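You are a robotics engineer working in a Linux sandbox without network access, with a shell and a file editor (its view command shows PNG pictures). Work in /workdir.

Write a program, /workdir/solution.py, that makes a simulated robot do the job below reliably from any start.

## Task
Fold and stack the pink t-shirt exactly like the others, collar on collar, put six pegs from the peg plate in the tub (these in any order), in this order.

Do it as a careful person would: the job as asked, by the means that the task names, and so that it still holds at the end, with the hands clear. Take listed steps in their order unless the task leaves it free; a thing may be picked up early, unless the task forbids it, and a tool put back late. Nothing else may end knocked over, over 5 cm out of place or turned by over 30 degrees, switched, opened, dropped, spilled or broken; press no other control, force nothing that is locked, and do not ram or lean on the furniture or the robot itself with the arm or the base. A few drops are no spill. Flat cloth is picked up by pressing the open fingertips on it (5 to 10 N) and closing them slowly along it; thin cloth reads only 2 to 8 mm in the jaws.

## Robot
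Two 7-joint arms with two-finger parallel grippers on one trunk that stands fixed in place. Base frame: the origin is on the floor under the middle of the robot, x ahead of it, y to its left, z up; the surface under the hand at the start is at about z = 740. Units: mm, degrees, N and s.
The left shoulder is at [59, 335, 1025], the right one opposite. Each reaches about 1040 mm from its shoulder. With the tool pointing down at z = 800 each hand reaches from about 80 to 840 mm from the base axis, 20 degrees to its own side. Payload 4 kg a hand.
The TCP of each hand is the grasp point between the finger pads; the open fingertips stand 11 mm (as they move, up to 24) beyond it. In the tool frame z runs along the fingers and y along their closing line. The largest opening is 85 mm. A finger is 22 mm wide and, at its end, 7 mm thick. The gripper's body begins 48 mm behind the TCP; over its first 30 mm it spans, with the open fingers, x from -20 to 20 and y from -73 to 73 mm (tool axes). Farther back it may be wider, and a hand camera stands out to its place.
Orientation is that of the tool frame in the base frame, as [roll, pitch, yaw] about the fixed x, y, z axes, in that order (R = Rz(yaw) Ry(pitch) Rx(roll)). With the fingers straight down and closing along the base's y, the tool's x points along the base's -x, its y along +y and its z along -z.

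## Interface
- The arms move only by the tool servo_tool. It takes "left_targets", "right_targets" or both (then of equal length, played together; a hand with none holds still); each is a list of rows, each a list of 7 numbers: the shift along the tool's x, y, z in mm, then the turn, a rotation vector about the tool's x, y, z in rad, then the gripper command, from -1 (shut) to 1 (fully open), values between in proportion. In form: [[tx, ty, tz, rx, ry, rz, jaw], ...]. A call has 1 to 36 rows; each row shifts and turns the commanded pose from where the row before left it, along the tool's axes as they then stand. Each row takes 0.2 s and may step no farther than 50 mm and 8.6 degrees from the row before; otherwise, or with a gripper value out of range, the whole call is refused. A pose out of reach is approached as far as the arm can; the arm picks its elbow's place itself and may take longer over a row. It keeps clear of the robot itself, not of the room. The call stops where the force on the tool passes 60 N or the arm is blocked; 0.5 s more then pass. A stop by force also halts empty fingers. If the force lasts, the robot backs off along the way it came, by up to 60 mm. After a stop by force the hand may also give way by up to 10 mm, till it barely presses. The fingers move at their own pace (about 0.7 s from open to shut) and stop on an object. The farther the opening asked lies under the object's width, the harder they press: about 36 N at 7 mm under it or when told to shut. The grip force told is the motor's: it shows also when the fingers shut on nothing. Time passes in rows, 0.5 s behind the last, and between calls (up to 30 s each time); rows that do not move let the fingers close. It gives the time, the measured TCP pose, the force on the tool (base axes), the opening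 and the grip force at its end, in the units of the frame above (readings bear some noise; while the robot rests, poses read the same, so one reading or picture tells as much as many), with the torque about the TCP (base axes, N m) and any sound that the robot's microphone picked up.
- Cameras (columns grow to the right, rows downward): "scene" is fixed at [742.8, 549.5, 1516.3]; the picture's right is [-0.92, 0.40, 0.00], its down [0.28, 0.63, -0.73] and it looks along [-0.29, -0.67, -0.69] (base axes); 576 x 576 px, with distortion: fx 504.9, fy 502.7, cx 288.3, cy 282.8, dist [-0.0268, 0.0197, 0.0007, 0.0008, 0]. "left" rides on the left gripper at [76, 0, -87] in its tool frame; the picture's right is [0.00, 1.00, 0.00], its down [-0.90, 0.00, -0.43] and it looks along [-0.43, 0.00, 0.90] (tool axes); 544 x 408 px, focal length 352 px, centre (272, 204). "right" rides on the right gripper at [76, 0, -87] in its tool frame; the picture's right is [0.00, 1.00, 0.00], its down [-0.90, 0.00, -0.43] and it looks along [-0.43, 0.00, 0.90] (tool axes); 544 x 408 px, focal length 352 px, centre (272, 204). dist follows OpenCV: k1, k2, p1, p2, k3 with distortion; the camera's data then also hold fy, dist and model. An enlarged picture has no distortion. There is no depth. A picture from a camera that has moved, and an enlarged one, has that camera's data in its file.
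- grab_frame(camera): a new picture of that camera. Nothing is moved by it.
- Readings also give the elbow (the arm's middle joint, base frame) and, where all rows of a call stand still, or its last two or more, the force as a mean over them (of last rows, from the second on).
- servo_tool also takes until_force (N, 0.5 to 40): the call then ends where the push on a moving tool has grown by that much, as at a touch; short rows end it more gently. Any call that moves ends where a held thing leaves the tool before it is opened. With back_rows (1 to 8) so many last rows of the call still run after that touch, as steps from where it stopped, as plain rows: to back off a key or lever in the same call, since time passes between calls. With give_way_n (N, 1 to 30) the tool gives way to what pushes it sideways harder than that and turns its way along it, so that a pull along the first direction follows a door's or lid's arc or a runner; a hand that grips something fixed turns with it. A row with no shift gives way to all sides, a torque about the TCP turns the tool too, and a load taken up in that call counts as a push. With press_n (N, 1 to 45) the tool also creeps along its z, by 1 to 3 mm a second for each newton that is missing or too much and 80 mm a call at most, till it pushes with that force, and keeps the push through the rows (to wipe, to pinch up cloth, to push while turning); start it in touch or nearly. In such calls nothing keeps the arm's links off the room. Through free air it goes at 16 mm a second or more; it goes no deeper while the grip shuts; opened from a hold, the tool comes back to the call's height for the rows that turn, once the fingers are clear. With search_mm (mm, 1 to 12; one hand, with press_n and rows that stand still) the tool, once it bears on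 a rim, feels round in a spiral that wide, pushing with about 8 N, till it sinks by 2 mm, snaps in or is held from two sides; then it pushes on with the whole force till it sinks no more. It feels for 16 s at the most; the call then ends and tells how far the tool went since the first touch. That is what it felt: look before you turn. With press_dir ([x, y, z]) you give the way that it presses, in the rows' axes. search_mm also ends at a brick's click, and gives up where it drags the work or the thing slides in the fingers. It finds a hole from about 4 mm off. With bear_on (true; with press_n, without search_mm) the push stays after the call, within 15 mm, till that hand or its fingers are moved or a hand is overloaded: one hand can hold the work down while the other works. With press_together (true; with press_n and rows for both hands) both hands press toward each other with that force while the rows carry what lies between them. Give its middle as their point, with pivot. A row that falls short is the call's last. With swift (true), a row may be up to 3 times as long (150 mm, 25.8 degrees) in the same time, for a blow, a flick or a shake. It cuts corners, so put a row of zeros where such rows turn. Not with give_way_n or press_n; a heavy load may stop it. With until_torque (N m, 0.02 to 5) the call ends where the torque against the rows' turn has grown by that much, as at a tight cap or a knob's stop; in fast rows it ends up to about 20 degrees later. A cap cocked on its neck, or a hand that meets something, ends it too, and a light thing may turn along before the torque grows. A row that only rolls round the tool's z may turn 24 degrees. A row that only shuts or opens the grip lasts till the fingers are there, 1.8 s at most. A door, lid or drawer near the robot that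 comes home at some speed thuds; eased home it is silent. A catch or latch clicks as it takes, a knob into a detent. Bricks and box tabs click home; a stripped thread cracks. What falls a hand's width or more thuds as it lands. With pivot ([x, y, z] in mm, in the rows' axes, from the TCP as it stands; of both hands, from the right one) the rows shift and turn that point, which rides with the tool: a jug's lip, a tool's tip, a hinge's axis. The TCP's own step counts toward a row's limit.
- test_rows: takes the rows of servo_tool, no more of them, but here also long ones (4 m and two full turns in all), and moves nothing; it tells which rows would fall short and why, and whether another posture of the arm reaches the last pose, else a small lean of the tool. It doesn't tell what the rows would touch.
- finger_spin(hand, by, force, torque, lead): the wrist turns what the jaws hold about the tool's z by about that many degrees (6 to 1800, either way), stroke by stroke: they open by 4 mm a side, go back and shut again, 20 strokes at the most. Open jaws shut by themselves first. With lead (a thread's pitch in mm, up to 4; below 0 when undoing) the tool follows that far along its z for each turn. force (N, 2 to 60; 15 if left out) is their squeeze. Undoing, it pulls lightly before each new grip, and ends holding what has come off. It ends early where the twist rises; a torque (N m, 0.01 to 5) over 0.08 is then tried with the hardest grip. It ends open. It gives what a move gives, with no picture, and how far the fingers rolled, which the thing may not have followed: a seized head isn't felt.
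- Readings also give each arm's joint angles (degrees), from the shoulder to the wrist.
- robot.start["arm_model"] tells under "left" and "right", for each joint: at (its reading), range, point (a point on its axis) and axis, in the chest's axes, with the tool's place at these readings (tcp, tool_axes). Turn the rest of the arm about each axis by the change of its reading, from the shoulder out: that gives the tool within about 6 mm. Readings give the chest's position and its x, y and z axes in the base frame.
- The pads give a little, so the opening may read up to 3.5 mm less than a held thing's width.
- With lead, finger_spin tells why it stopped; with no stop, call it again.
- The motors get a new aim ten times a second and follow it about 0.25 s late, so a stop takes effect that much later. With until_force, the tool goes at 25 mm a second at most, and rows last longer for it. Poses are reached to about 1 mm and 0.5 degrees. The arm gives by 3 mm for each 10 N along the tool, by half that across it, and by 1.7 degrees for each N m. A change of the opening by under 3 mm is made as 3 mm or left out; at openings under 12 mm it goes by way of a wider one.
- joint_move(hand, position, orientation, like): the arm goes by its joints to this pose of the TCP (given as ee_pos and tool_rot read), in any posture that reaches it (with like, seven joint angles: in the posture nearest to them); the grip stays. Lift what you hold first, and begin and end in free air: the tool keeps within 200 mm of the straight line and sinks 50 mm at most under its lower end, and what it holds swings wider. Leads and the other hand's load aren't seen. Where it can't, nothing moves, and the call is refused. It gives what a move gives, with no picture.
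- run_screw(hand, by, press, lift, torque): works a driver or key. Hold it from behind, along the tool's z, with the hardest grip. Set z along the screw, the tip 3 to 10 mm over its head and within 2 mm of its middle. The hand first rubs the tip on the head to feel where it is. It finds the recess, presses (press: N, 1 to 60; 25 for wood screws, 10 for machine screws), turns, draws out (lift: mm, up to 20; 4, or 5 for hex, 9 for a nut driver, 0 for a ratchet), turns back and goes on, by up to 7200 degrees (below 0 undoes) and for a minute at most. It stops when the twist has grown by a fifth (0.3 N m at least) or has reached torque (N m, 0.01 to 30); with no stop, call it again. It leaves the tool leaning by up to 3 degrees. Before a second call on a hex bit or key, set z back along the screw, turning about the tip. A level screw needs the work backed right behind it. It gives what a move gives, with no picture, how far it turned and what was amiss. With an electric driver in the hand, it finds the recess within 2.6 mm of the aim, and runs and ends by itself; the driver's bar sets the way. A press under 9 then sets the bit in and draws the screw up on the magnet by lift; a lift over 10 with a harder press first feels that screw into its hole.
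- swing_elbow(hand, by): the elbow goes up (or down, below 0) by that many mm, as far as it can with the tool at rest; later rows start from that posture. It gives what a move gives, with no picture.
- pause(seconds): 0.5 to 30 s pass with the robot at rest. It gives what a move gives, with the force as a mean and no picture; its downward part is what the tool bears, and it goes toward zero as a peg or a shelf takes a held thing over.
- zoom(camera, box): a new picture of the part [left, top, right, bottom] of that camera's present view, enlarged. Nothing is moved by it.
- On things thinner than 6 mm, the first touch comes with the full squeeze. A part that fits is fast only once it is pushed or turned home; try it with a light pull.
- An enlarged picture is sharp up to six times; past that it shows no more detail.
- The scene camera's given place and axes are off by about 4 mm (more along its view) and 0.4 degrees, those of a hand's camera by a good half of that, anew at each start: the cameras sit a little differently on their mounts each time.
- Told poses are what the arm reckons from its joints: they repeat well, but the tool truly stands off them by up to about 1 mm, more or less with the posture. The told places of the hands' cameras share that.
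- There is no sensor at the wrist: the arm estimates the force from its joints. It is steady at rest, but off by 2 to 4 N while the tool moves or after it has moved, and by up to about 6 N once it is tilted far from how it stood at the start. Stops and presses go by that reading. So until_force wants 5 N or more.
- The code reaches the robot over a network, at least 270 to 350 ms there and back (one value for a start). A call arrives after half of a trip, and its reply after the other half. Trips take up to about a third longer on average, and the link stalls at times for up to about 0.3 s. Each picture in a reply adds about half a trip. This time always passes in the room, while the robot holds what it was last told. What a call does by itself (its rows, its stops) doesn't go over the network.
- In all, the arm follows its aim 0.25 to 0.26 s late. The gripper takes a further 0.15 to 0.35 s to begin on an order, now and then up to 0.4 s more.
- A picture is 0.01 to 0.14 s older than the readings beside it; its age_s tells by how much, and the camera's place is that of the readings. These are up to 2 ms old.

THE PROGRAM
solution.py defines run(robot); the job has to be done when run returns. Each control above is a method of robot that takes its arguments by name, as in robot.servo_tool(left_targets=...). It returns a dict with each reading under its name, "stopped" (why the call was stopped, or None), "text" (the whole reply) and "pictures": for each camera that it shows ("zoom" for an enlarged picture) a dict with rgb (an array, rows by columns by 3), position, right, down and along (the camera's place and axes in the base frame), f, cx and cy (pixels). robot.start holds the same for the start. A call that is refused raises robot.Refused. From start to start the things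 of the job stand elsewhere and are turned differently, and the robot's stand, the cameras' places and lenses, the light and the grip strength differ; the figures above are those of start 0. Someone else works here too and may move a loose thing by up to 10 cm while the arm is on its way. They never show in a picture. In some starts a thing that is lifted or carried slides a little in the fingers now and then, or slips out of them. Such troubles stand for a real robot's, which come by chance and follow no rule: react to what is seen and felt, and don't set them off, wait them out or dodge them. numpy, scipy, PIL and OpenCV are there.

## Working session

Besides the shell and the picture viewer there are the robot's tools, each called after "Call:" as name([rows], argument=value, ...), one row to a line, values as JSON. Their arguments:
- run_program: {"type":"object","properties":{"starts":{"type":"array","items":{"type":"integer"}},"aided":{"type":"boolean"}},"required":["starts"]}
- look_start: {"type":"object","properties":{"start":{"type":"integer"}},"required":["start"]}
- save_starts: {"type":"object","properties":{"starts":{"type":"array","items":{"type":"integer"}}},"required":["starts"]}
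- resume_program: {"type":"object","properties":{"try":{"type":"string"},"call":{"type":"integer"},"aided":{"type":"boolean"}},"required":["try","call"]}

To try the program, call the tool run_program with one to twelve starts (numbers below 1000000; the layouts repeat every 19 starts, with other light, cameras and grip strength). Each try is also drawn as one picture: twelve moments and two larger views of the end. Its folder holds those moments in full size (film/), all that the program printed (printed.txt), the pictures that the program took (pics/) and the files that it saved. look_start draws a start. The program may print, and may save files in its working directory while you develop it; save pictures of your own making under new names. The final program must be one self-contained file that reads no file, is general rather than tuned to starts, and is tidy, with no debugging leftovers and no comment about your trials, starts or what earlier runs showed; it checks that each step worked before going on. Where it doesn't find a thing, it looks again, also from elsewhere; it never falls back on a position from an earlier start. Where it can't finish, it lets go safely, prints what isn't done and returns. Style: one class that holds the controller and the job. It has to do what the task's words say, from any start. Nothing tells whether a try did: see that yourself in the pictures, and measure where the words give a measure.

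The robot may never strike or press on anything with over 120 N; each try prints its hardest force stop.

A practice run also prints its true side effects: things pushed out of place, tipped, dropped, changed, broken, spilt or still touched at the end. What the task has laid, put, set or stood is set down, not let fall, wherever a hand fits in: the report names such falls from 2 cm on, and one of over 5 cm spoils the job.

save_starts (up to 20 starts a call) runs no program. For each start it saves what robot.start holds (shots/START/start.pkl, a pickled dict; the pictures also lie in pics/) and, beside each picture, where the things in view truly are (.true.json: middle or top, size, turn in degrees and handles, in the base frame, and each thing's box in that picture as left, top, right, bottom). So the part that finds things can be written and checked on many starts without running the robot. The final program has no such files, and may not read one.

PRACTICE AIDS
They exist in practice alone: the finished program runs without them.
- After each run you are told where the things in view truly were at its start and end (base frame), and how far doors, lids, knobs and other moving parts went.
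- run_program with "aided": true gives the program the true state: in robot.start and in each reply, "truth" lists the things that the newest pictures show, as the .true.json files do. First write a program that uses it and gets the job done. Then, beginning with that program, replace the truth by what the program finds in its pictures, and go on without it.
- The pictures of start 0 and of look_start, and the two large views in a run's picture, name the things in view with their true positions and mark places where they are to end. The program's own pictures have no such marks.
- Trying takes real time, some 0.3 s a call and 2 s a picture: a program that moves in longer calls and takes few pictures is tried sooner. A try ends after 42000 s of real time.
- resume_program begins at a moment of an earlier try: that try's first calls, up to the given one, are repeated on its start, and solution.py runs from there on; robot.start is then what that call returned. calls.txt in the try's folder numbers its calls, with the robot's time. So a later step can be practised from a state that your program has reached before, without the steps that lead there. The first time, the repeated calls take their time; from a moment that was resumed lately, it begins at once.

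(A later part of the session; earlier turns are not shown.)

Call:
run_program(starts=[0,1,2,12,13,17])

```text
start 0: the program ran to its end; ended at 51 s after 22 calls; force stops 0; side effects: none; picture: runs/005_start0/film.png
truly, at the start (base frame, mm): pink t-shirt middle [868.0, -22.0, 772.0], its own corners (two of the hem, then the upper outer ends) [[947.0, -19.0, 741.0], [875.0, -26.0, 741.0], [820.0, 77.0, 741.0], [922.0, -100.0, 741.0]], the middle of its top edge [784.0, 2.0, 745.0], 20% lying open; peg middle [449.0, 68.0, 752.0], turned -159.0 degrees; tub top [640.0, 22.0, 744.0], turned -6.0 degrees; peg middle [443.0, 107.0, 752.0], turned 18.0 degrees; peg middle [497.0, -36.0, 752.0], turned 21.0 degrees; peg middle [476.0, -3.0, 752.0], turned -161.0 degrees; peg middle [470.0, 36.0, 752.0], turned 25.0 degrees; peg middle [422.0, 139.0, 752.0], turned -156.0 degrees; grooved post middle [600.0, 315.0, 829.0], turned -90.0 degrees; grooved post middle [600.0, 365.0, 829.0], turned -90.0 degrees; corner knob middle [520.0, 310.0, 752.0], turned -90.0 degrees; grooved post middle [600.0, 415.0, 829.0], turned -90.0 degrees; peg plate middle [460.0, 52.0, 745.0], turned -159.0 degrees; corner knob middle [520.0, 365.0, 752.0], turned -90.0 degrees; top frame middle [400.0, 320.0, 745.0], turned -90.0 degrees; tub middle [640.0, 22.0, 778.0], turned -6.0 degrees
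truly, at the end (base frame, mm): pink t-shirt middle [868.0, -22.0, 772.0], its own corners (two of the hem, then the upper outer ends) [[947.0, -19.0, 741.0], [875.0, -26.0, 741.0], [820.0, 77.0, 741.0], [922.0, -100.0, 741.0]], the middle of its top edge [784.0, 2.0, 745.0], 20% lying open; peg middle [449.0, 68.0, 752.0], turned -159.0 degrees; tub top [640.0, 22.0, 744.0], turned -6.0 degrees; peg middle [443.0, 107.0, 752.0], turned 18.0 degrees; peg middle [497.0, -36.0, 752.0], turned 21.0 degrees; peg middle [476.0, -3.0, 752.0], turned -161.0 degrees; peg middle [470.0, 36.0, 752.0], turned 25.0 degrees; peg middle [422.0, 139.0, 752.0], turned -156.0 degrees; grooved post middle [600.0, 315.0, 829.0], turned -90.0 degrees; grooved post middle [600.0, 365.0, 829.0], turned -90.0 degrees; corner knob middle [520.0, 310.0, 752.0], turned -90.0 degrees; grooved post middle [600.0, 415.0, 829.0], turned -90.0 degrees; peg plate middle [460.0, 52.0, 745.0], turned -159.0 degrees; corner knob middle [520.0, 365.0, 752.0], turned -90.0 degrees; top frame middle [400.0, 320.0, 745.0], turned -90.0 degrees; tub middle [640.0, 22.0, 778.0], turned -6.0 degrees
_grasp_force: 1.0
right_joint angles: [27.5, 43.6, 34.9, 112.3, -41.0, 37.0, 34.1]
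right_elbow: [322.9, -200.0, 1326.9]
right joints allow a turn about the tool's z of: [230.0, -240.0]
chest position: [-0.2, 0.2, 1024.7]
chest axes: [[1.0, 0.0, 0.0001], [0.0, 1.0, -0.0001], [-0.0001, 0.0001, 1.0]]
[    40s t=26.2] up | l [508.3, 192.1, 1021.4] [179.9, 0.0, 180.0] F[-0.9, 0.1, 1.8] o85.0 | r [479.2, -300.6, 796.7] [180.0, 0.4, 0.0] F[-1.0, -0.6, -0.6] o85.0 
[    44s t=29.4] until open | l [508.3, 192.0, 1021.5] [179.9, 0.0, 180.0] F[-0.8, 0.2, 1.6] o85.0 | r [479.9, -299.6, 751.2] [179.8, 0.0, 0.0] F[-1.4, -0.4, 0.8] o85.0 stopped in row 11 (right hand): the force on the tool changed by as much as was asked; the commanded pose now lies on the row's line, as far along as the tool got
[    48s t=32.4] tilt | l [508.4, 192.1, 1021.4] [179.9, 0.0, 180.0] F[0.0, 0.0, 2.0] o85.0 | r [680.3, -300.5, 799.8] [-179.6, -40.0, -0.4] F[-1.6, 0.1, -0.4] o34.3 
[    52s t=35.1] until tilt | l [508.3, 192.1, 1021.4] [179.9, 0.0, 180.0] F[-0.1, 0.0, 2.3] o85.0 | r [680.0, -301.2, 765.3] [-179.7, -39.9, -0.4] F[-0.3, -0.2, 0.0] o34.3 stopped in row 9 (right hand): the force on the tool changed by as much as was asked; the commanded pose now lies on the row's line, as far along as the tool got
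[    54s t=37.0] swift up | l [508.3, 192.1, 1021.3] [179.9, 0.0, 180.0] F[0.4, -0.1, 2.6] o85.0 | r [679.7, -298.4, 900.5] [-179.8, -40.2, -0.1] F[-0.9, 0.1, -1.1] o34.3 
[    59s t=40.5] swift up | l [508.3, 192.1, 1021.4] [179.9, 0.0, 180.0] F[0.3, -0.7, 1.8] o85.0 | r [680.5, -299.8, 1349.9] [179.8, -44.7, 0.0] F[-0.9, -0.5, -1.1] o34.3 
[    62s t=43.0] swift back | l [508.3, 192.1, 1021.4] [179.9, 0.0, 180.0] F[0.9, 0.4, 1.3] o85.0 | r [379.9, -300.9, 1349.1] [-179.9, -45.7, -0.3] F[-0.8, 0.7, 0.5] o34.3 
[    64s t=44.3] pause | l [508.4, 192.1, 1021.5] [179.9, 0.0, 180.0] F[1.0, 0.5, 1.4] o85.0 | r [380.3, -300.5, 1348.7] [-179.9, -45.1, -0.3] F[0.3, 0.2, 0.4] o34.3 
[    69s t=47.4] plain | l [508.3, 192.1, 1021.4] [179.9, 0.0, 180.0] F[1.9, 0.0, 2.5] o85.0 | r [678.7, -299.2, 1351.4] [179.8, -45.2, 0.4] F[0.1, -0.9, -0.8] o34.3 
[    72s t=48.8] pause | l [508.3, 192.1, 1021.5] [179.9, 0.0, 180.0] F[1.9, 0.1, 2.5] o85.0 | r [678.7, -299.3, 1351.4] [179.8, -45.1, 0.4] F[0.0, -0.9, -0.8] o34.3 
[    74s t=50.6] again | l [508.3, 192.1, 1021.5] [179.9, 0.0, 180.0] F[1.9, 0.0, 2.4] o85.0 | r [681.2, -299.2, 1349.0] [179.8, -45.1, 0.4] F[-0.3, -0.4, -0.1] o34.3 
1798673337.870844

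start 1: the program ran to its end; ended at 48 s after 22 calls; force stops 0; side effects: none; picture: runs/005_start1/film.png
truly, at the start (base frame, mm): pink t-shirt middle [765.0, -65.0, 772.0], its own corners (two of the hem, then the upper outer ends) [[844.0, -64.0, 741.0], [771.0, -69.0, 741.0], [719.0, 36.0, 741.0], [817.0, -144.0, 741.0]], the middle of its top edge [682.0, -39.0, 745.0], 21% lying open; peg middle [393.0, -45.0, 752.0], turned -165.0 degrees; tub top [590.0, -16.0, 744.0], turned -11.0 degrees; peg middle [389.0, -6.0, 752.0], turned 18.0 degrees; peg middle [412.0, -79.0, 752.0], turned 21.0 degrees; peg middle [365.0, 66.0, 752.0], turned 16.0 degrees; peg middle [345.0, 100.0, 752.0], turned -162.0 degrees; peg middle [369.0, 27.0, 752.0], turned -158.0 degrees; grooved post middle [550.0, 315.0, 829.0], turned -90.0 degrees; grooved post middle [550.0, 365.0, 829.0], turned -90.0 degrees; corner knob middle [470.0, 310.0, 752.0], turned -90.0 degrees; grooved post middle [550.0, 415.0, 829.0], turned -90.0 degrees; corner knob middle [470.0, 365.0, 752.0], turned -90.0 degrees; top frame middle [350.0, 320.0, 745.0], turned -90.0 degrees; corner knob middle [470.0, 420.0, 752.0], turned -90.0 degrees; tub middle [590.0, -16.0, 778.0], turned -11.0 degrees
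truly, at the end (base frame, mm): pink t-shirt middle [765.0, -65.0, 772.0], its own corners (two of the hem, then the upper outer ends) [[844.0, -64.0, 741.0], [771.0, -69.0, 741.0], [719.0, 36.0, 741.0], [817.0, -144.0, 741.0]], the middle of its top edge [682.0, -39.0, 745.0], 21% lying open; peg middle [393.0, -45.0, 752.0], turned -165.0 degrees; tub top [590.0, -16.0, 744.0], turned -11.0 degrees; peg middle [389.0, -6.0, 752.0], turned 18.0 degrees; peg middle [412.0, -79.0, 752.0], turned 21.0 degrees; peg middle [365.0, 66.0, 752.0], turned 16.0 degrees; peg middle [345.0, 100.0, 752.0], turned -162.0 degrees; peg middle [369.0, 27.0, 752.0], turned -158.0 degrees; grooved post middle [550.0, 315.0, 829.0], turned -90.0 degrees; grooved post middle [550.0, 365.0, 829.0], turned -90.0 degrees; corner knob middle [470.0, 310.0, 752.0], turned -90.0 degrees; grooved post middle [550.0, 415.0, 829.0], turned -90.0 degrees; corner knob middle [470.0, 365.0, 752.0], turned -90.0 degrees; top frame middle [350.0, 320.0, 745.0], turned -90.0 degrees; corner knob middle [470.0, 420.0, 752.0], turned -90.0 degrees; tub middle [590.0, -16.0, 778.0], turned -11.0 degrees
right_joint angles: [27.5, 43.6, 34.9, 112.4, -41.0, 36.9, 34.3]
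right_elbow: [323.1, -200.0, 1327.0]
right joints allow a turn about the tool's z of: [230.0, -240.0]
chest position: [-0.1, 0.1, 1024.8]
chest axes: [[1.0, 0.0, 0.0001], [0.0, 1.0, 0.0], [-0.0001, 0.0, 1.0]]
[    40s t=25.6] up | l [497.9, 217.7, 1010.2] [180.0, 0.0, -179.9] F[1.3, -1.4, -1.4] o85.3 | r [479.2, -299.0, 798.2] [179.9, 0.3, 0.2] F[-0.1, -0.3, 0.0] o85.3 
[    44s t=28.7] until open | l [497.9, 217.8, 1010.3] [180.0, 0.0, -179.9] F[0.5, -0.5, -0.6] o85.3 | r [480.3, -300.4, 750.9] [-180.0, 0.0, 0.2] F[-1.0, -0.7, 3.0] o85.3 stopped in row 12 (right hand): the force on the tool changed by as much as was asked; the commanded pose now lies on the row's line, as far along as the tool got
[    47s t=30.9] tilt | l [497.9, 217.7, 1010.3] [180.0, 0.1, -179.9] F[0.2, -1.7, 0.1] o85.3 | r [680.7, -301.8, 800.7] [-179.7, -39.9, -0.8] F[-2.9, -0.8, 1.4] o34.0 
[    51s t=33.7] until tilt | l [497.9, 217.7, 1010.2] [180.0, 0.0, -179.9] F[0.3, -0.3, 0.6] o85.3 | r [680.3, -300.6, 764.8] [-179.7, -40.2, -0.7] F[-2.5, -0.7, 2.5] o34.0 stopped in row 10 (right hand): the force on the tool changed by as much as was asked; the commanded pose now lies on the row's line, as far along as the tool got
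[    54s t=36.1] swift up | l [497.9, 217.7, 1010.3] [180.0, 0.0, -179.9] F[0.5, -0.6, 1.4] o85.3 | r [679.3, -300.2, 899.1] [-179.8, -40.2, -0.5] F[-3.3, -0.9, 1.6] o34.0 
[    59s t=39.0] swift up | l [497.9, 217.8, 1010.3] [180.0, 0.1, -179.9] F[-0.9, 0.7, 0.4] o85.3 | r [681.0, -299.7, 1350.5] [-179.7, -44.8, -0.1] F[-3.3, -0.9, 0.8] o34.0 
[    63s t=41.6] swift back | l [497.9, 217.8, 1010.3] [180.0, 0.0, -179.9] F[0.2, 0.9, 1.2] o85.3 | r [379.3, -301.0, 1349.5] [179.8, -45.5, 0.0] F[-1.7, -1.1, 1.4] o34.0 
[    66s t=42.9] pause | l [497.9, 217.8, 1010.3] [180.0, 0.0, -179.9] F[0.2, 1.2, 1.3] o85.3 | r [379.8, -299.9, 1349.0] [179.8, -45.1, 0.0] F[-1.7, -1.5, 1.6] o34.0 
[    70s t=45.3] plain | l [497.8, 217.8, 1010.2] [180.0, 0.1, -179.9] F[-0.5, -0.3, -0.6] o85.3 | r [680.6, -300.0, 1350.6] [179.7, -45.0, 0.0] F[-2.9, -1.9, 2.2] o34.0 
[    72s t=46.6] pause | l [497.9, 217.7, 1010.2] [180.0, 0.0, -179.9] F[-0.5, -0.3, -0.4] o85.3 | r [680.2, -299.7, 1350.1] [179.8, -45.2, 0.0] F[-2.6, -2.3, 1.5] o34.0 
[    73s t=47.6] again | l [497.9, 217.7, 1010.3] [180.0, 0.1, -179.9] F[-0.7, -0.4, -0.6] o85.3 | r [680.0, -300.0, 1350.2] [-179.5, -44.9, 0.1] F[-2.8, -1.8, 1.8] o34.0 
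1798673345.1832378

start 2: the program ran to its end; ended at 42 s after 22 calls; force stops 0; side effects: none; picture: runs/005_start2/film.png
truly, at the start (base frame, mm): pink t-shirt middle [784.0, 12.0, 772.0], its own corners (two of the hem, then the upper outer ends) [[863.0, 19.0, 741.0], [791.0, 9.0, 741.0], [732.0, 109.0, 741.0], [842.0, -63.0, 741.0]], the middle of its top edge [700.0, 32.0, 745.0], 21% lying open; peg middle [317.0, -100.0, 752.0], turned -17.0 degrees; tub top [597.0, 16.0, 744.0], turned 7.0 degrees; peg middle [348.0, 10.0, 752.0], turned 164.0 degrees; peg middle [374.0, 81.0, 752.0], turned 160.0 degrees; peg middle [323.0, -62.0, 752.0], turned 157.0 degrees; peg middle [343.0, -29.0, 752.0], turned -20.0 degrees; peg middle [368.0, 43.0, 752.0], turned -22.0 degrees; grooved post middle [550.0, 315.0, 829.0], turned -90.0 degrees; grooved post middle [550.0, 365.0, 829.0], turned -90.0 degrees; corner knob middle [470.0, 310.0, 752.0], turned -90.0 degrees; tub middle [597.0, 16.0, 778.0], turned 7.0 degrees; grooved post middle [550.0, 415.0, 829.0], turned -90.0 degrees; top frame middle [350.0, 320.0, 745.0], turned -90.0 degrees; peg plate middle [346.0, -10.0, 745.0], turned -20.0 degrees; corner knob middle [470.0, 365.0, 752.0], turned -90.0 degrees
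truly, at the end (base frame, mm): pink t-shirt middle [784.0, 12.0, 772.0], its own corners (two of the hem, then the upper outer ends) [[863.0, 19.0, 741.0], [791.0, 9.0, 741.0], [732.0, 109.0, 741.0], [842.0, -63.0, 741.0]], the middle of its top edge [700.0, 32.0, 745.0], 21% lying open; peg middle [317.0, -100.0, 752.0], turned -17.0 degrees; tub top [597.0, 16.0, 744.0], turned 7.0 degrees; peg middle [348.0, 10.0, 752.0], turned 164.0 degrees; peg middle [374.0, 81.0, 752.0], turned 160.0 degrees; peg middle [323.0, -62.0, 752.0], turned 157.0 degrees; peg middle [343.0, -29.0, 752.0], turned -20.0 degrees; peg middle [368.0, 43.0, 752.0], turned -22.0 degrees; grooved post middle [550.0, 315.0, 829.0], turned -90.0 degrees; grooved post middle [550.0, 365.0, 829.0], turned -90.0 degrees; corner knob middle [470.0, 310.0, 752.0], turned -90.0 degrees; tub middle [597.0, 16.0, 778.0], turned 7.0 degrees; grooved post middle [550.0, 415.0, 829.0], turned -90.0 degrees; top frame middle [350.0, 320.0, 745.0], turned -90.0 degrees; peg plate middle [346.0, -10.0, 745.0], turned -20.0 degrees; corner knob middle [470.0, 365.0, 752.0], turned -90.0 degrees
ints allow a turn about the tool's z of: [230.0, -240.0]
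chest position: [-0.1, 0.0, 1025.0]
chest axes: [[1.0, 0.0, 0.0], [0.0, 1.0, 0.0], [0.0, 0.0, 1.0]]
stopped in row 5 (right hand): the held thing left the tool; the commanded pose is now the measured one
[    29s t=19.7] up | l [432.4, 155.7, 1098.8] [-180.0, -0.1, -179.9] F[-0.9, -1.0, -0.1] o85.0 | r [479.5, -299.8, 799.8] [-180.0, -0.1, -0.2] F[-1.2, 0.7, -0.4] o85.0 
[    33s t=22.8] until open | l [432.4, 155.6, 1098.9] [-180.0, -0.1, -179.9] F[-0.5, -1.1, 0.5] o85.0 | r [479.8, -300.2, 750.8] [-180.0, 0.0, 0.2] F[0.5, 0.0, 1.7] o85.0 stopped in row 12 (right hand): the force on the tool changed by as much as was asked; the commanded pose now lies on the row's line, as far along as the tool got
[    37s t=25.3] tilt | l [432.5, 155.6, 1098.8] [-180.0, -0.1, -179.9] F[0.5, -0.8, -0.6] o85.0 | r [681.2, -298.9, 800.2] [179.9, -39.7, 0.1] F[-2.4, 2.2, 3.2] o33.9 
[    41s t=28.3] until tilt | l [432.4, 155.7, 1098.9] [-180.0, -0.1, -179.9] F[0.2, -1.1, -1.0] o85.0 | r [680.9, -300.2, 765.0] [-180.0, -39.8, 0.1] F[-1.4, 2.3, 4.4] o33.9 stopped in row 10 (right hand): the force on the tool changed by as much as was asked; the commanded pose now lies on the row's line, as far along as the tool got
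[    44s t=30.4] swift up | l [432.4, 155.6, 1098.8] [-180.0, -0.1, 180.0] F[0.4, -1.1, -0.6] o85.0 | r [679.2, -299.8, 900.6] [-180.0, -39.9, 0.1] F[-1.3, 2.3, 2.9] o33.9 
[    48s t=33.1] swift up | l [432.4, 155.8, 1098.8] [-180.0, 0.0, -179.9] F[-0.4, -0.3, -0.5] o85.0 | r [679.2, -299.4, 1350.0] [-179.7, -45.0, -0.5] F[-1.2, 1.6, 3.3] o33.9 
[    51s t=35.7] swift back | l [432.5, 155.7, 1098.7] [-180.0, -0.1, -179.9] F[0.1, -1.0, -0.6] o85.0 | r [379.9, -302.5, 1348.9] [179.8, -45.3, 0.5] F[-1.0, 0.8, 2.8] o33.9 
[    53s t=37.1] pause | l [432.5, 155.7, 1098.9] [-180.0, 0.0, -179.9] F[0.1, -1.1, -0.5] o85.0 | r [379.9, -302.5, 1349.1] [179.7, -45.0, 0.5] F[-1.4, 0.9, 2.7] o33.9 
[    56s t=39.5] plain | l [432.3, 155.6, 1099.1] [-180.0, 0.0, 180.0] F[0.0, -1.8, -0.6] o85.0 | r [679.9, -300.8, 1349.6] [179.9, -44.6, -0.2] F[-1.9, 1.6, 3.2] o33.9 
[    58s t=40.9] pause | l [432.4, 155.7, 1098.8] [-180.0, -0.1, -179.9] F[0.0, -1.9, -0.7] o85.0 | r [679.9, -300.5, 1349.8] [179.9, -44.9, -0.2] F[-2.2, 1.6, 2.7] o33.9 
[    60s t=42.0] again | l [432.4, 155.7, 1098.9] [-180.0, -0.1, -179.9] F[0.1, -1.8, -0.6] o85.0 | r [679.8, -299.6, 1350.8] [179.9, -44.9, 0.4] F[-2.7, 0.6, 2.7] o33.9 
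1798673330.1530626

start 12: the program ran to its end; ended at 47 s after 22 calls; force stops 0; side effects: none; picture: runs/005_start12/film.png
truly, at the start (base frame, mm): pink t-shirt middle [801.0, 7.0, 772.0], its own corners (two of the hem, then the upper outer ends) [[880.0, 4.0, 741.0], [807.0, 3.0, 741.0], [762.0, 111.0, 741.0], [848.0, -75.0, 741.0]], the middle of its top edge [720.0, 39.0, 745.0], 21% lying open; peg middle [438.0, -24.0, 752.0], turned -169.0 degrees; tub top [593.0, -9.0, 744.0], turned 0.0 degrees; peg middle [421.0, 89.0, 752.0], turned 10.0 degrees; peg middle [404.0, 125.0, 752.0], turned -164.0 degrees; peg middle [438.0, 15.0, 752.0], turned 17.0 degrees; peg middle [455.0, -59.0, 752.0], turned 13.0 degrees; peg middle [421.0, 51.0, 752.0], turned -167.0 degrees; grooved post middle [550.0, 315.0, 829.0], turned -90.0 degrees; grooved post middle [550.0, 365.0, 829.0], turned -90.0 degrees; corner knob middle [470.0, 310.0, 752.0], turned -90.0 degrees; grooved post middle [550.0, 415.0, 829.0], turned -90.0 degrees; corner knob middle [470.0, 365.0, 752.0], turned -90.0 degrees; peg plate middle [430.0, 33.0, 745.0], turned -167.0 degrees; tub middle [593.0, -9.0, 778.0], turned 0.0 degrees; top frame middle [350.0, 320.0, 745.0], turned -90.0 degrees
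truly, at the end (base frame, mm): pink t-shirt middle [801.0, 7.0, 772.0], its own corners (two of the hem, then the upper outer ends) [[880.0, 4.0, 741.0], [807.0, 3.0, 741.0], [762.0, 111.0, 741.0], [848.0, -75.0, 741.0]], the middle of its top edge [720.0, 39.0, 745.0], 21% lying open; peg middle [438.0, -24.0, 752.0], turned -169.0 degrees; tub top [593.0, -9.0, 744.0], turned 0.0 degrees; peg middle [421.0, 89.0, 752.0], turned 10.0 degrees; peg middle [404.0, 125.0, 752.0], turned -164.0 degrees; peg middle [438.0, 15.0, 752.0], turned 17.0 degrees; peg middle [455.0, -59.0, 752.0], turned 13.0 degrees; peg middle [421.0, 51.0, 752.0], turned -167.0 degrees; grooved post middle [550.0, 315.0, 829.0], turned -90.0 degrees; grooved post middle [550.0, 365.0, 829.0], turned -90.0 degrees; corner knob middle [470.0, 310.0, 752.0], turned -90.0 degrees; grooved post middle [550.0, 415.0, 829.0], turned -90.0 degrees; corner knob middle [470.0, 365.0, 752.0], turned -90.0 degrees; peg plate middle [430.0, 33.0, 745.0], turned -167.0 degrees; tub middle [593.0, -9.0, 778.0], turned 0.0 degrees; top frame middle [350.0, 320.0, 745.0], turned -90.0 degrees
force: 18.6
right_joint angles: [27.9, 43.8, 35.6, 112.4, -41.8, 37.3, 34.8]
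right_elbow: [323.1, -198.0, 1326.0]
right joints allow a turn about the tool's z of: [230.0, -240.0]
chest position: [-0.2, 0.0, 1024.8]
chest axes: [[1.0, 0.0, 0.0001], [0.0, 1.0, 0.0], [-0.0001, 0.0, 1.0]]
[    33s t=22.0] up | l [508.8, 189.6, 1010.0] [-180.0, 0.0, -180.0] F[-0.1, 0.3, 0.8] o85.3 | r [479.1, -300.3, 799.3] [180.0, 0.1, 0.0] F[1.2, 0.8, 1.3] o85.3 
[    38s t=25.2] until open | l [508.8, 189.6, 1010.1] [-180.0, 0.0, -180.0] F[0.0, 0.3, 0.7] o85.3 | r [480.5, -301.0, 751.2] [180.0, 0.1, 0.0] F[-0.4, -0.6, 4.6] o85.3 stopped in row 12 (right hand): the force on the tool changed by as much as was asked; the commanded pose now lies on the row's line, as far along as the tool got
[    42s t=28.2] tilt | l [508.8, 189.6, 1010.0] [-180.0, 0.0, -180.0] F[0.1, 0.3, 0.7] o85.3 | r [679.3, -298.7, 800.1] [180.0, -39.8, -0.1] F[3.1, -2.2, 2.6] o33.8 
[    46s t=31.1] until tilt | l [508.8, 189.6, 1010.0] [-180.0, 0.0, -180.0] F[-0.3, -0.1, 0.8] o85.3 | r [680.1, -298.4, 765.9] [180.0, -40.0, 0.0] F[3.1, -1.3, 3.0] o33.8 stopped in row 10 (right hand): the force on the tool changed by as much as was asked; the commanded pose now lies on the row's line, as far along as the tool got
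[    48s t=33.1] swift up | l [508.8, 189.6, 1009.9] [-180.0, 0.0, -180.0] F[0.2, -0.2, 0.5] o85.3 | r [680.3, -300.7, 899.9] [-179.9, -40.0, 0.0] F[3.1, -0.8, 3.4] o33.8 
[    53s t=37.0] swift up | l [508.8, 189.6, 1010.0] [-180.0, 0.0, -180.0] F[0.1, -0.1, 0.7] o85.3 | r [680.7, -300.3, 1350.0] [-179.7, -44.9, -0.6] F[3.5, -0.8, 2.5] o33.8 
[    58s t=40.0] swift back | l [508.7, 189.4, 1009.9] [-180.0, -0.1, -180.0] F[0.6, 0.0, 0.2] o85.3 | r [379.4, -302.5, 1349.1] [179.8, -45.3, 0.2] F[3.2, -2.2, 2.1] o33.8 
[    60s t=41.4] pause | l [508.8, 189.5, 1010.1] [-180.0, 0.0, -180.0] F[0.7, 0.3, 0.3] o85.3 | r [380.4, -301.9, 1349.2] [179.7, -45.0, 0.3] F[3.6, -1.1, 1.3] o33.8 
[    64s t=44.0] plain | l [508.6, 189.5, 1010.1] [-180.0, 0.0, -180.0] F[1.3, -0.2, 0.6] o85.3 | r [679.8, -299.7, 1351.6] [179.7, -44.9, 0.3] F[3.2, -0.4, 2.8] o33.8 
[    67s t=45.3] pause | l [508.8, 189.6, 1010.0] [-180.0, 0.0, -180.0] F[1.6, -0.4, 0.6] o85.3 | r [679.5, -298.9, 1350.6] [179.7, -45.0, 0.3] F[2.5, -0.2, 2.3] o33.8 
[    69s t=46.4] again | l [508.8, 189.7, 1010.0] [-180.0, 0.0, -180.0] F[1.4, -0.4, 0.6] o85.3 | r [680.3, -299.6, 1349.8] [-179.7, -44.8, -0.1] F[3.5, -0.6, 2.7] o33.8 
1798673340.7067237

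start 13: the program ran to its end; ended at 48 s after 22 calls; force stops 0; side effects: none; picture: runs/005_start13/film.png
truly, at the start (base frame, mm): pink t-shirt middle [807.0, -11.0, 772.0], its own corners (two of the hem, then the upper outer ends) [[887.0, -12.0, 741.0], [814.0, -15.0, 741.0], [765.0, 91.0, 741.0], [857.0, -91.0, 741.0]], the middle of its top edge [725.0, 17.0, 745.0], 21% lying open; peg middle [386.0, 28.0, 752.0], turned 67.0 degrees; tub top [585.0, 1.0, 744.0], turned -5.0 degrees; peg middle [418.0, 5.0, 752.0], turned -116.0 degrees; peg middle [348.0, 36.0, 752.0], turned -109.0 degrees; peg middle [456.0, -2.0, 752.0], turned 70.0 degrees; peg middle [316.0, 58.0, 752.0], turned 65.0 degrees; peg middle [278.0, 66.0, 752.0], turned -113.0 degrees; grooved post middle [550.0, 315.0, 829.0], turned -90.0 degrees; grooved post middle [550.0, 365.0, 829.0], turned -90.0 degrees; grooved post middle [550.0, 415.0, 829.0], turned -90.0 degrees; corner knob middle [470.0, 310.0, 752.0], turned -90.0 degrees; corner knob middle [470.0, 365.0, 752.0], turned -90.0 degrees; top frame middle [350.0, 320.0, 745.0], turned -90.0 degrees; tub middle [585.0, 1.0, 778.0], turned -5.0 degrees; corner knob middle [470.0, 420.0, 752.0], turned -90.0 degrees
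truly, at the end (base frame, mm): pink t-shirt middle [807.0, -11.0, 772.0], its own corners (two of the hem, then the upper outer ends) [[887.0, -12.0, 741.0], [814.0, -15.0, 741.0], [765.0, 91.0, 741.0], [857.0, -91.0, 741.0]], the middle of its top edge [725.0, 17.0, 745.0], 21% lying open; peg middle [386.0, 28.0, 752.0], turned 67.0 degrees; tub top [585.0, 1.0, 744.0], turned -5.0 degrees; peg middle [418.0, 5.0, 752.0], turned -116.0 degrees; peg middle [348.0, 36.0, 752.0], turned -109.0 degrees; peg middle [456.0, -2.0, 752.0], turned 70.0 degrees; peg middle [316.0, 58.0, 752.0], turned 65.0 degrees; peg middle [278.0, 66.0, 752.0], turned -113.0 degrees; grooved post middle [550.0, 315.0, 829.0], turned -90.0 degrees; grooved post middle [550.0, 365.0, 829.0], turned -90.0 degrees; grooved post middle [550.0, 415.0, 829.0], turned -90.0 degrees; corner knob middle [470.0, 310.0, 752.0], turned -90.0 degrees; corner knob middle [470.0, 365.0, 752.0], turned -90.0 degrees; top frame middle [350.0, 320.0, 745.0], turned -90.0 degrees; tub middle [585.0, 1.0, 778.0], turned -5.0 degrees; corner knob middle [470.0, 420.0, 752.0], turned -90.0 degrees
0.7
right_joint angles: [24.0, 42.3, 29.5, 112.2, -35.7, 34.6, 29.1]
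right_elbow: [323.1, -218.8, 1333.9]
right joints allow a turn about the tool's z of: [230.0, -240.0]
chest position: [0.0, -0.1, 1024.8]
chest axes: [[1.0, 0.0, 0.0001], [0.0, 1.0, -0.0001], [-0.0001, 0.0001, 1.0]]
[    41s t=25.9] up | l [500.5, 212.0, 1061.0] [-179.9, 0.1, -180.0] F[-0.6, 0.1, 1.1] o85.2 | r [479.9, -300.4, 797.9] [-179.9, -0.2, 0.2] F[0.6, 1.2, -0.8] o85.2 
[    45s t=29.1] until open | l [500.5, 212.0, 1061.1] [-179.9, 0.1, -180.0] F[-0.5, 0.5, 0.9] o85.2 | r [478.9, -299.4, 750.9] [-180.0, 0.3, 0.1] F[-0.1, 1.3, 1.4] o85.2 stopped in row 12 (right hand): the force on the tool changed by as much as was asked; the commanded pose now lies on the row's line, as far along as the tool got
[    47s t=31.1] tilt | l [500.5, 212.0, 1061.1] [-179.9, 0.2, -180.0] F[-0.5, 0.6, 1.0] o85.2 | r [680.8, -300.6, 799.6] [179.8, -39.8, -0.1] F[-0.2, -0.1, -0.8] o33.6 
[    51s t=33.8] until tilt | l [500.5, 212.0, 1061.1] [-179.9, 0.1, -180.0] F[-0.5, 0.9, 1.1] o85.2 | r [681.1, -300.4, 764.6] [179.9, -39.9, -0.2] F[0.3, 0.1, 0.3] o33.6 stopped in row 9 (right hand): the force on the tool changed by as much as was asked; the commanded pose now lies on the row's line, as far along as the tool got
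[    54s t=36.0] swift up | l [500.5, 212.0, 1061.1] [-179.9, 0.1, -180.0] F[-0.6, 1.1, 1.5] o85.2 | r [678.9, -300.7, 899.4] [179.9, -39.9, -0.2] F[0.9, 0.8, 0.4] o33.6 
[    59s t=39.5] swift up | l [500.5, 212.0, 1061.0] [-179.9, 0.1, -180.0] F[0.4, 1.1, 1.1] o85.2 | r [680.2, -299.4, 1350.9] [179.9, -45.2, 0.1] F[0.9, -0.4, 0.4] o33.6 
[    62s t=41.7] swift back | l [500.7, 212.1, 1061.0] [-179.9, 0.1, -180.0] F[0.2, 0.8, 1.5] o85.2 | r [379.4, -299.8, 1349.7] [180.0, -45.3, 0.1] F[2.1, 0.4, -0.4] o33.6 
[    64s t=43.0] pause | l [500.5, 212.1, 1061.1] [-179.9, 0.1, -180.0] F[0.4, 0.6, 1.5] o85.2 | r [379.9, -300.3, 1350.2] [-179.9, -44.9, 0.0] F[1.1, -0.4, -0.1] o33.6 
[    68s t=45.4] plain | l [500.6, 212.0, 1061.1] [-179.9, 0.1, -180.0] F[0.6, 0.8, 1.4] o85.2 | r [679.9, -300.2, 1348.5] [-180.0, -44.7, 0.0] F[1.6, -0.5, -0.4] o33.6 
[    70s t=46.7] pause | l [500.5, 212.0, 1061.0] [-179.9, 0.1, -180.0] F[0.4, 0.8, 1.4] o85.2 | r [680.0, -300.1, 1350.0] [-179.9, -44.9, 0.0] F[1.6, -0.8, 0.0] o33.6 
[    72s t=47.8] again | l [500.5, 212.0, 1061.1] [-179.9, 0.1, -180.0] F[0.5, 0.7, 1.4] o85.2 | r [680.1, -300.1, 1349.9] [-179.9, -44.9, 0.0] F[1.6, -0.7, 0.0] o33.6 
1798673342.2077506

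start 17: the program ran to its end; ended at 47 s after 22 calls; force stops 0; side effects: none; picture: runs/005_start17/film.png
truly, at the start (base frame, mm): pink t-shirt middle [892.0, 7.0, 772.0], its own corners (two of the hem, then the upper outer ends) [[967.0, 33.0, 741.0], [899.0, 5.0, 741.0], [816.0, 87.0, 741.0], [966.0, -52.0, 741.0]], the middle of its top edge [805.0, 5.0, 745.0], 21% lying open; peg middle [496.0, -32.0, 752.0], turned 130.0 degrees; tub top [703.0, 63.0, 744.0], turned -1.0 degrees; peg middle [470.0, -61.0, 752.0], turned -54.0 degrees; peg middle [408.0, -105.0, 752.0], turned -51.0 degrees; peg middle [558.0, 12.0, 752.0], turned 126.0 degrees; peg middle [531.0, -16.0, 752.0], turned -56.0 degrees; peg middle [434.0, -77.0, 752.0], turned 123.0 degrees; grooved post middle [650.0, 315.0, 829.0], turned -90.0 degrees; grooved post middle [650.0, 365.0, 829.0], turned -90.0 degrees; corner knob middle [570.0, 310.0, 752.0], turned -90.0 degrees; top frame middle [450.0, 320.0, 745.0], turned -90.0 degrees; corner knob middle [570.0, 365.0, 752.0], turned -90.0 degrees; grooved post middle [650.0, 415.0, 829.0], turned -90.0 degrees; tub middle [703.0, 63.0, 778.0], turned -1.0 degrees; corner knob middle [570.0, 420.0, 752.0], turned -90.0 degrees
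truly, at the end (base frame, mm): pink t-shirt middle [892.0, 7.0, 772.0], its own corners (two of the hem, then the upper outer ends) [[967.0, 33.0, 741.0], [899.0, 5.0, 741.0], [816.0, 87.0, 741.0], [966.0, -52.0, 741.0]], the middle of its top edge [805.0, 5.0, 745.0], 21% lying open; peg middle [496.0, -32.0, 752.0], turned 130.0 degrees; tub top [703.0, 63.0, 744.0], turned -1.0 degrees; peg middle [470.0, -61.0, 752.0], turned -54.0 degrees; peg middle [408.0, -105.0, 752.0], turned -51.0 degrees; peg middle [558.0, 12.0, 752.0], turned 126.0 degrees; peg middle [531.0, -16.0, 752.0], turned -56.0 degrees; peg middle [434.0, -77.0, 752.0], turned 123.0 degrees; grooved post middle [650.0, 315.0, 829.0], turned -90.0 degrees; grooved post middle [650.0, 365.0, 829.0], turned -90.0 degrees; corner knob middle [570.0, 310.0, 752.0], turned -90.0 degrees; top frame middle [450.0, 320.0, 745.0], turned -90.0 degrees; corner knob middle [570.0, 365.0, 752.0], turned -90.0 degrees; grooved post middle [650.0, 415.0, 829.0], turned -90.0 degrees; tub middle [703.0, 63.0, 778.0], turned -1.0 degrees; corner knob middle [570.0, 420.0, 752.0], turned -90.0 degrees
 angles: [30.1, 44.8, 39.0, 112.6, -45.2, 38.7, 37.9]
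right_elbow: [322.1, -185.8, 1321.0]
right joints allow a turn about the tool's z of: [230.0, -240.0]
chest position: [0.0, 0.0, 1025.0]
chest axes: [[1.0, 0.0, 0.0001], [0.0, 1.0, 0.0], [-0.0001, 0.0, 1.0]]
[    31s t=20.7] up | l [508.1, 191.9, 1034.5] [180.0, -0.1, -179.9] F[0.0, -1.8, -0.1] o85.2 | r [479.0, -299.3, 797.2] [179.8, 0.2, -0.2] F[-0.1, 0.0, 0.4] o85.2 
[    35s t=23.8] until open | l [508.0, 191.9, 1034.6] [180.0, -0.1, -179.9] F[-0.3, -1.7, -0.5] o85.2 | r [480.2, -299.4, 750.9] [179.9, 0.2, -0.1] F[-0.4, 0.7, 1.9] o85.2 stopped in row 12 (right hand): the force on the tool changed by as much as was asked; the commanded pose now lies on the row's line, as far along as the tool got
[    39s t=26.6] tilt | l [508.1, 191.9, 1034.6] [180.0, -0.1, -179.9] F[-0.2, -1.3, 0.5] o85.2 | r [680.4, -300.5, 800.2] [-179.9, -40.2, 0.3] F[-1.7, 2.0, -0.4] o33.6 
[    43s t=29.4] until tilt | l [508.1, 191.9, 1034.5] [180.0, -0.1, -179.9] F[-0.2, -0.8, 0.4] o85.2 | r [680.0, -300.1, 764.7] [-179.9, -40.2, 0.3] F[-1.2, 0.8, 1.0] o33.6 stopped in row 10 (right hand): the force on the tool changed by as much as was asked; the commanded pose now lies on the row's line, as far along as the tool got
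[    47s t=32.1] swift up | l [508.1, 191.9, 1034.5] [180.0, -0.1, -179.9] F[-1.0, -0.8, 0.0] o85.2 | r [679.7, -300.0, 899.7] [-179.9, -40.2, 0.3] F[-0.5, 0.7, -0.4] o33.6 
[    52s t=35.8] swift up | l [508.1, 191.9, 1034.5] [180.0, -0.1, -179.9] F[0.4, -0.1, 0.5] o85.2 | r [681.4, -300.2, 1349.5] [-179.7, -44.6, -0.3] F[0.3, 1.0, -1.1] o33.6 
[    57s t=39.9] swift back | l [508.1, 191.9, 1034.6] [180.0, -0.1, -179.9] F[-0.3, -0.4, 0.0] o85.2 | r [380.3, -299.3, 1348.5] [179.8, -45.3, 0.2] F[-0.8, 1.2, -1.1] o33.6 
[    59s t=41.2] pause | l [508.1, 191.9, 1034.5] [180.0, -0.1, -179.9] F[-0.3, -0.5, 0.0] o85.2 | r [380.3, -299.3, 1348.6] [179.8, -45.3, 0.2] F[-0.8, 1.2, -1.0] o33.6 
[    63s t=44.1] plain | l [508.1, 191.9, 1034.7] [180.0, 0.0, -179.9] F[-0.3, -0.7, 1.1] o85.2 | r [681.2, -300.4, 1349.2] [-180.0, -45.0, -0.1] F[-0.4, -0.1, -0.5] o33.6 
[    65s t=45.4] pause | l [508.0, 191.9, 1034.5] [180.0, -0.1, -179.9] F[-0.3, -0.6, 1.0] o85.2 | r [679.9, -300.3, 1350.1] [-180.0, -45.0, -0.1] F[-0.7, 1.1, 0.6] o33.6 
[    68s t=47.2] again | l [508.1, 191.9, 1034.6] [180.0, -0.1, -179.9] F[-0.4, -0.6, 1.1] o85.2 | r [679.6, -301.3, 1350.0] [-180.0, -45.0, -0.1] F[0.0, 1.3, 0.9] o33.6 
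1798673336.4600759
```

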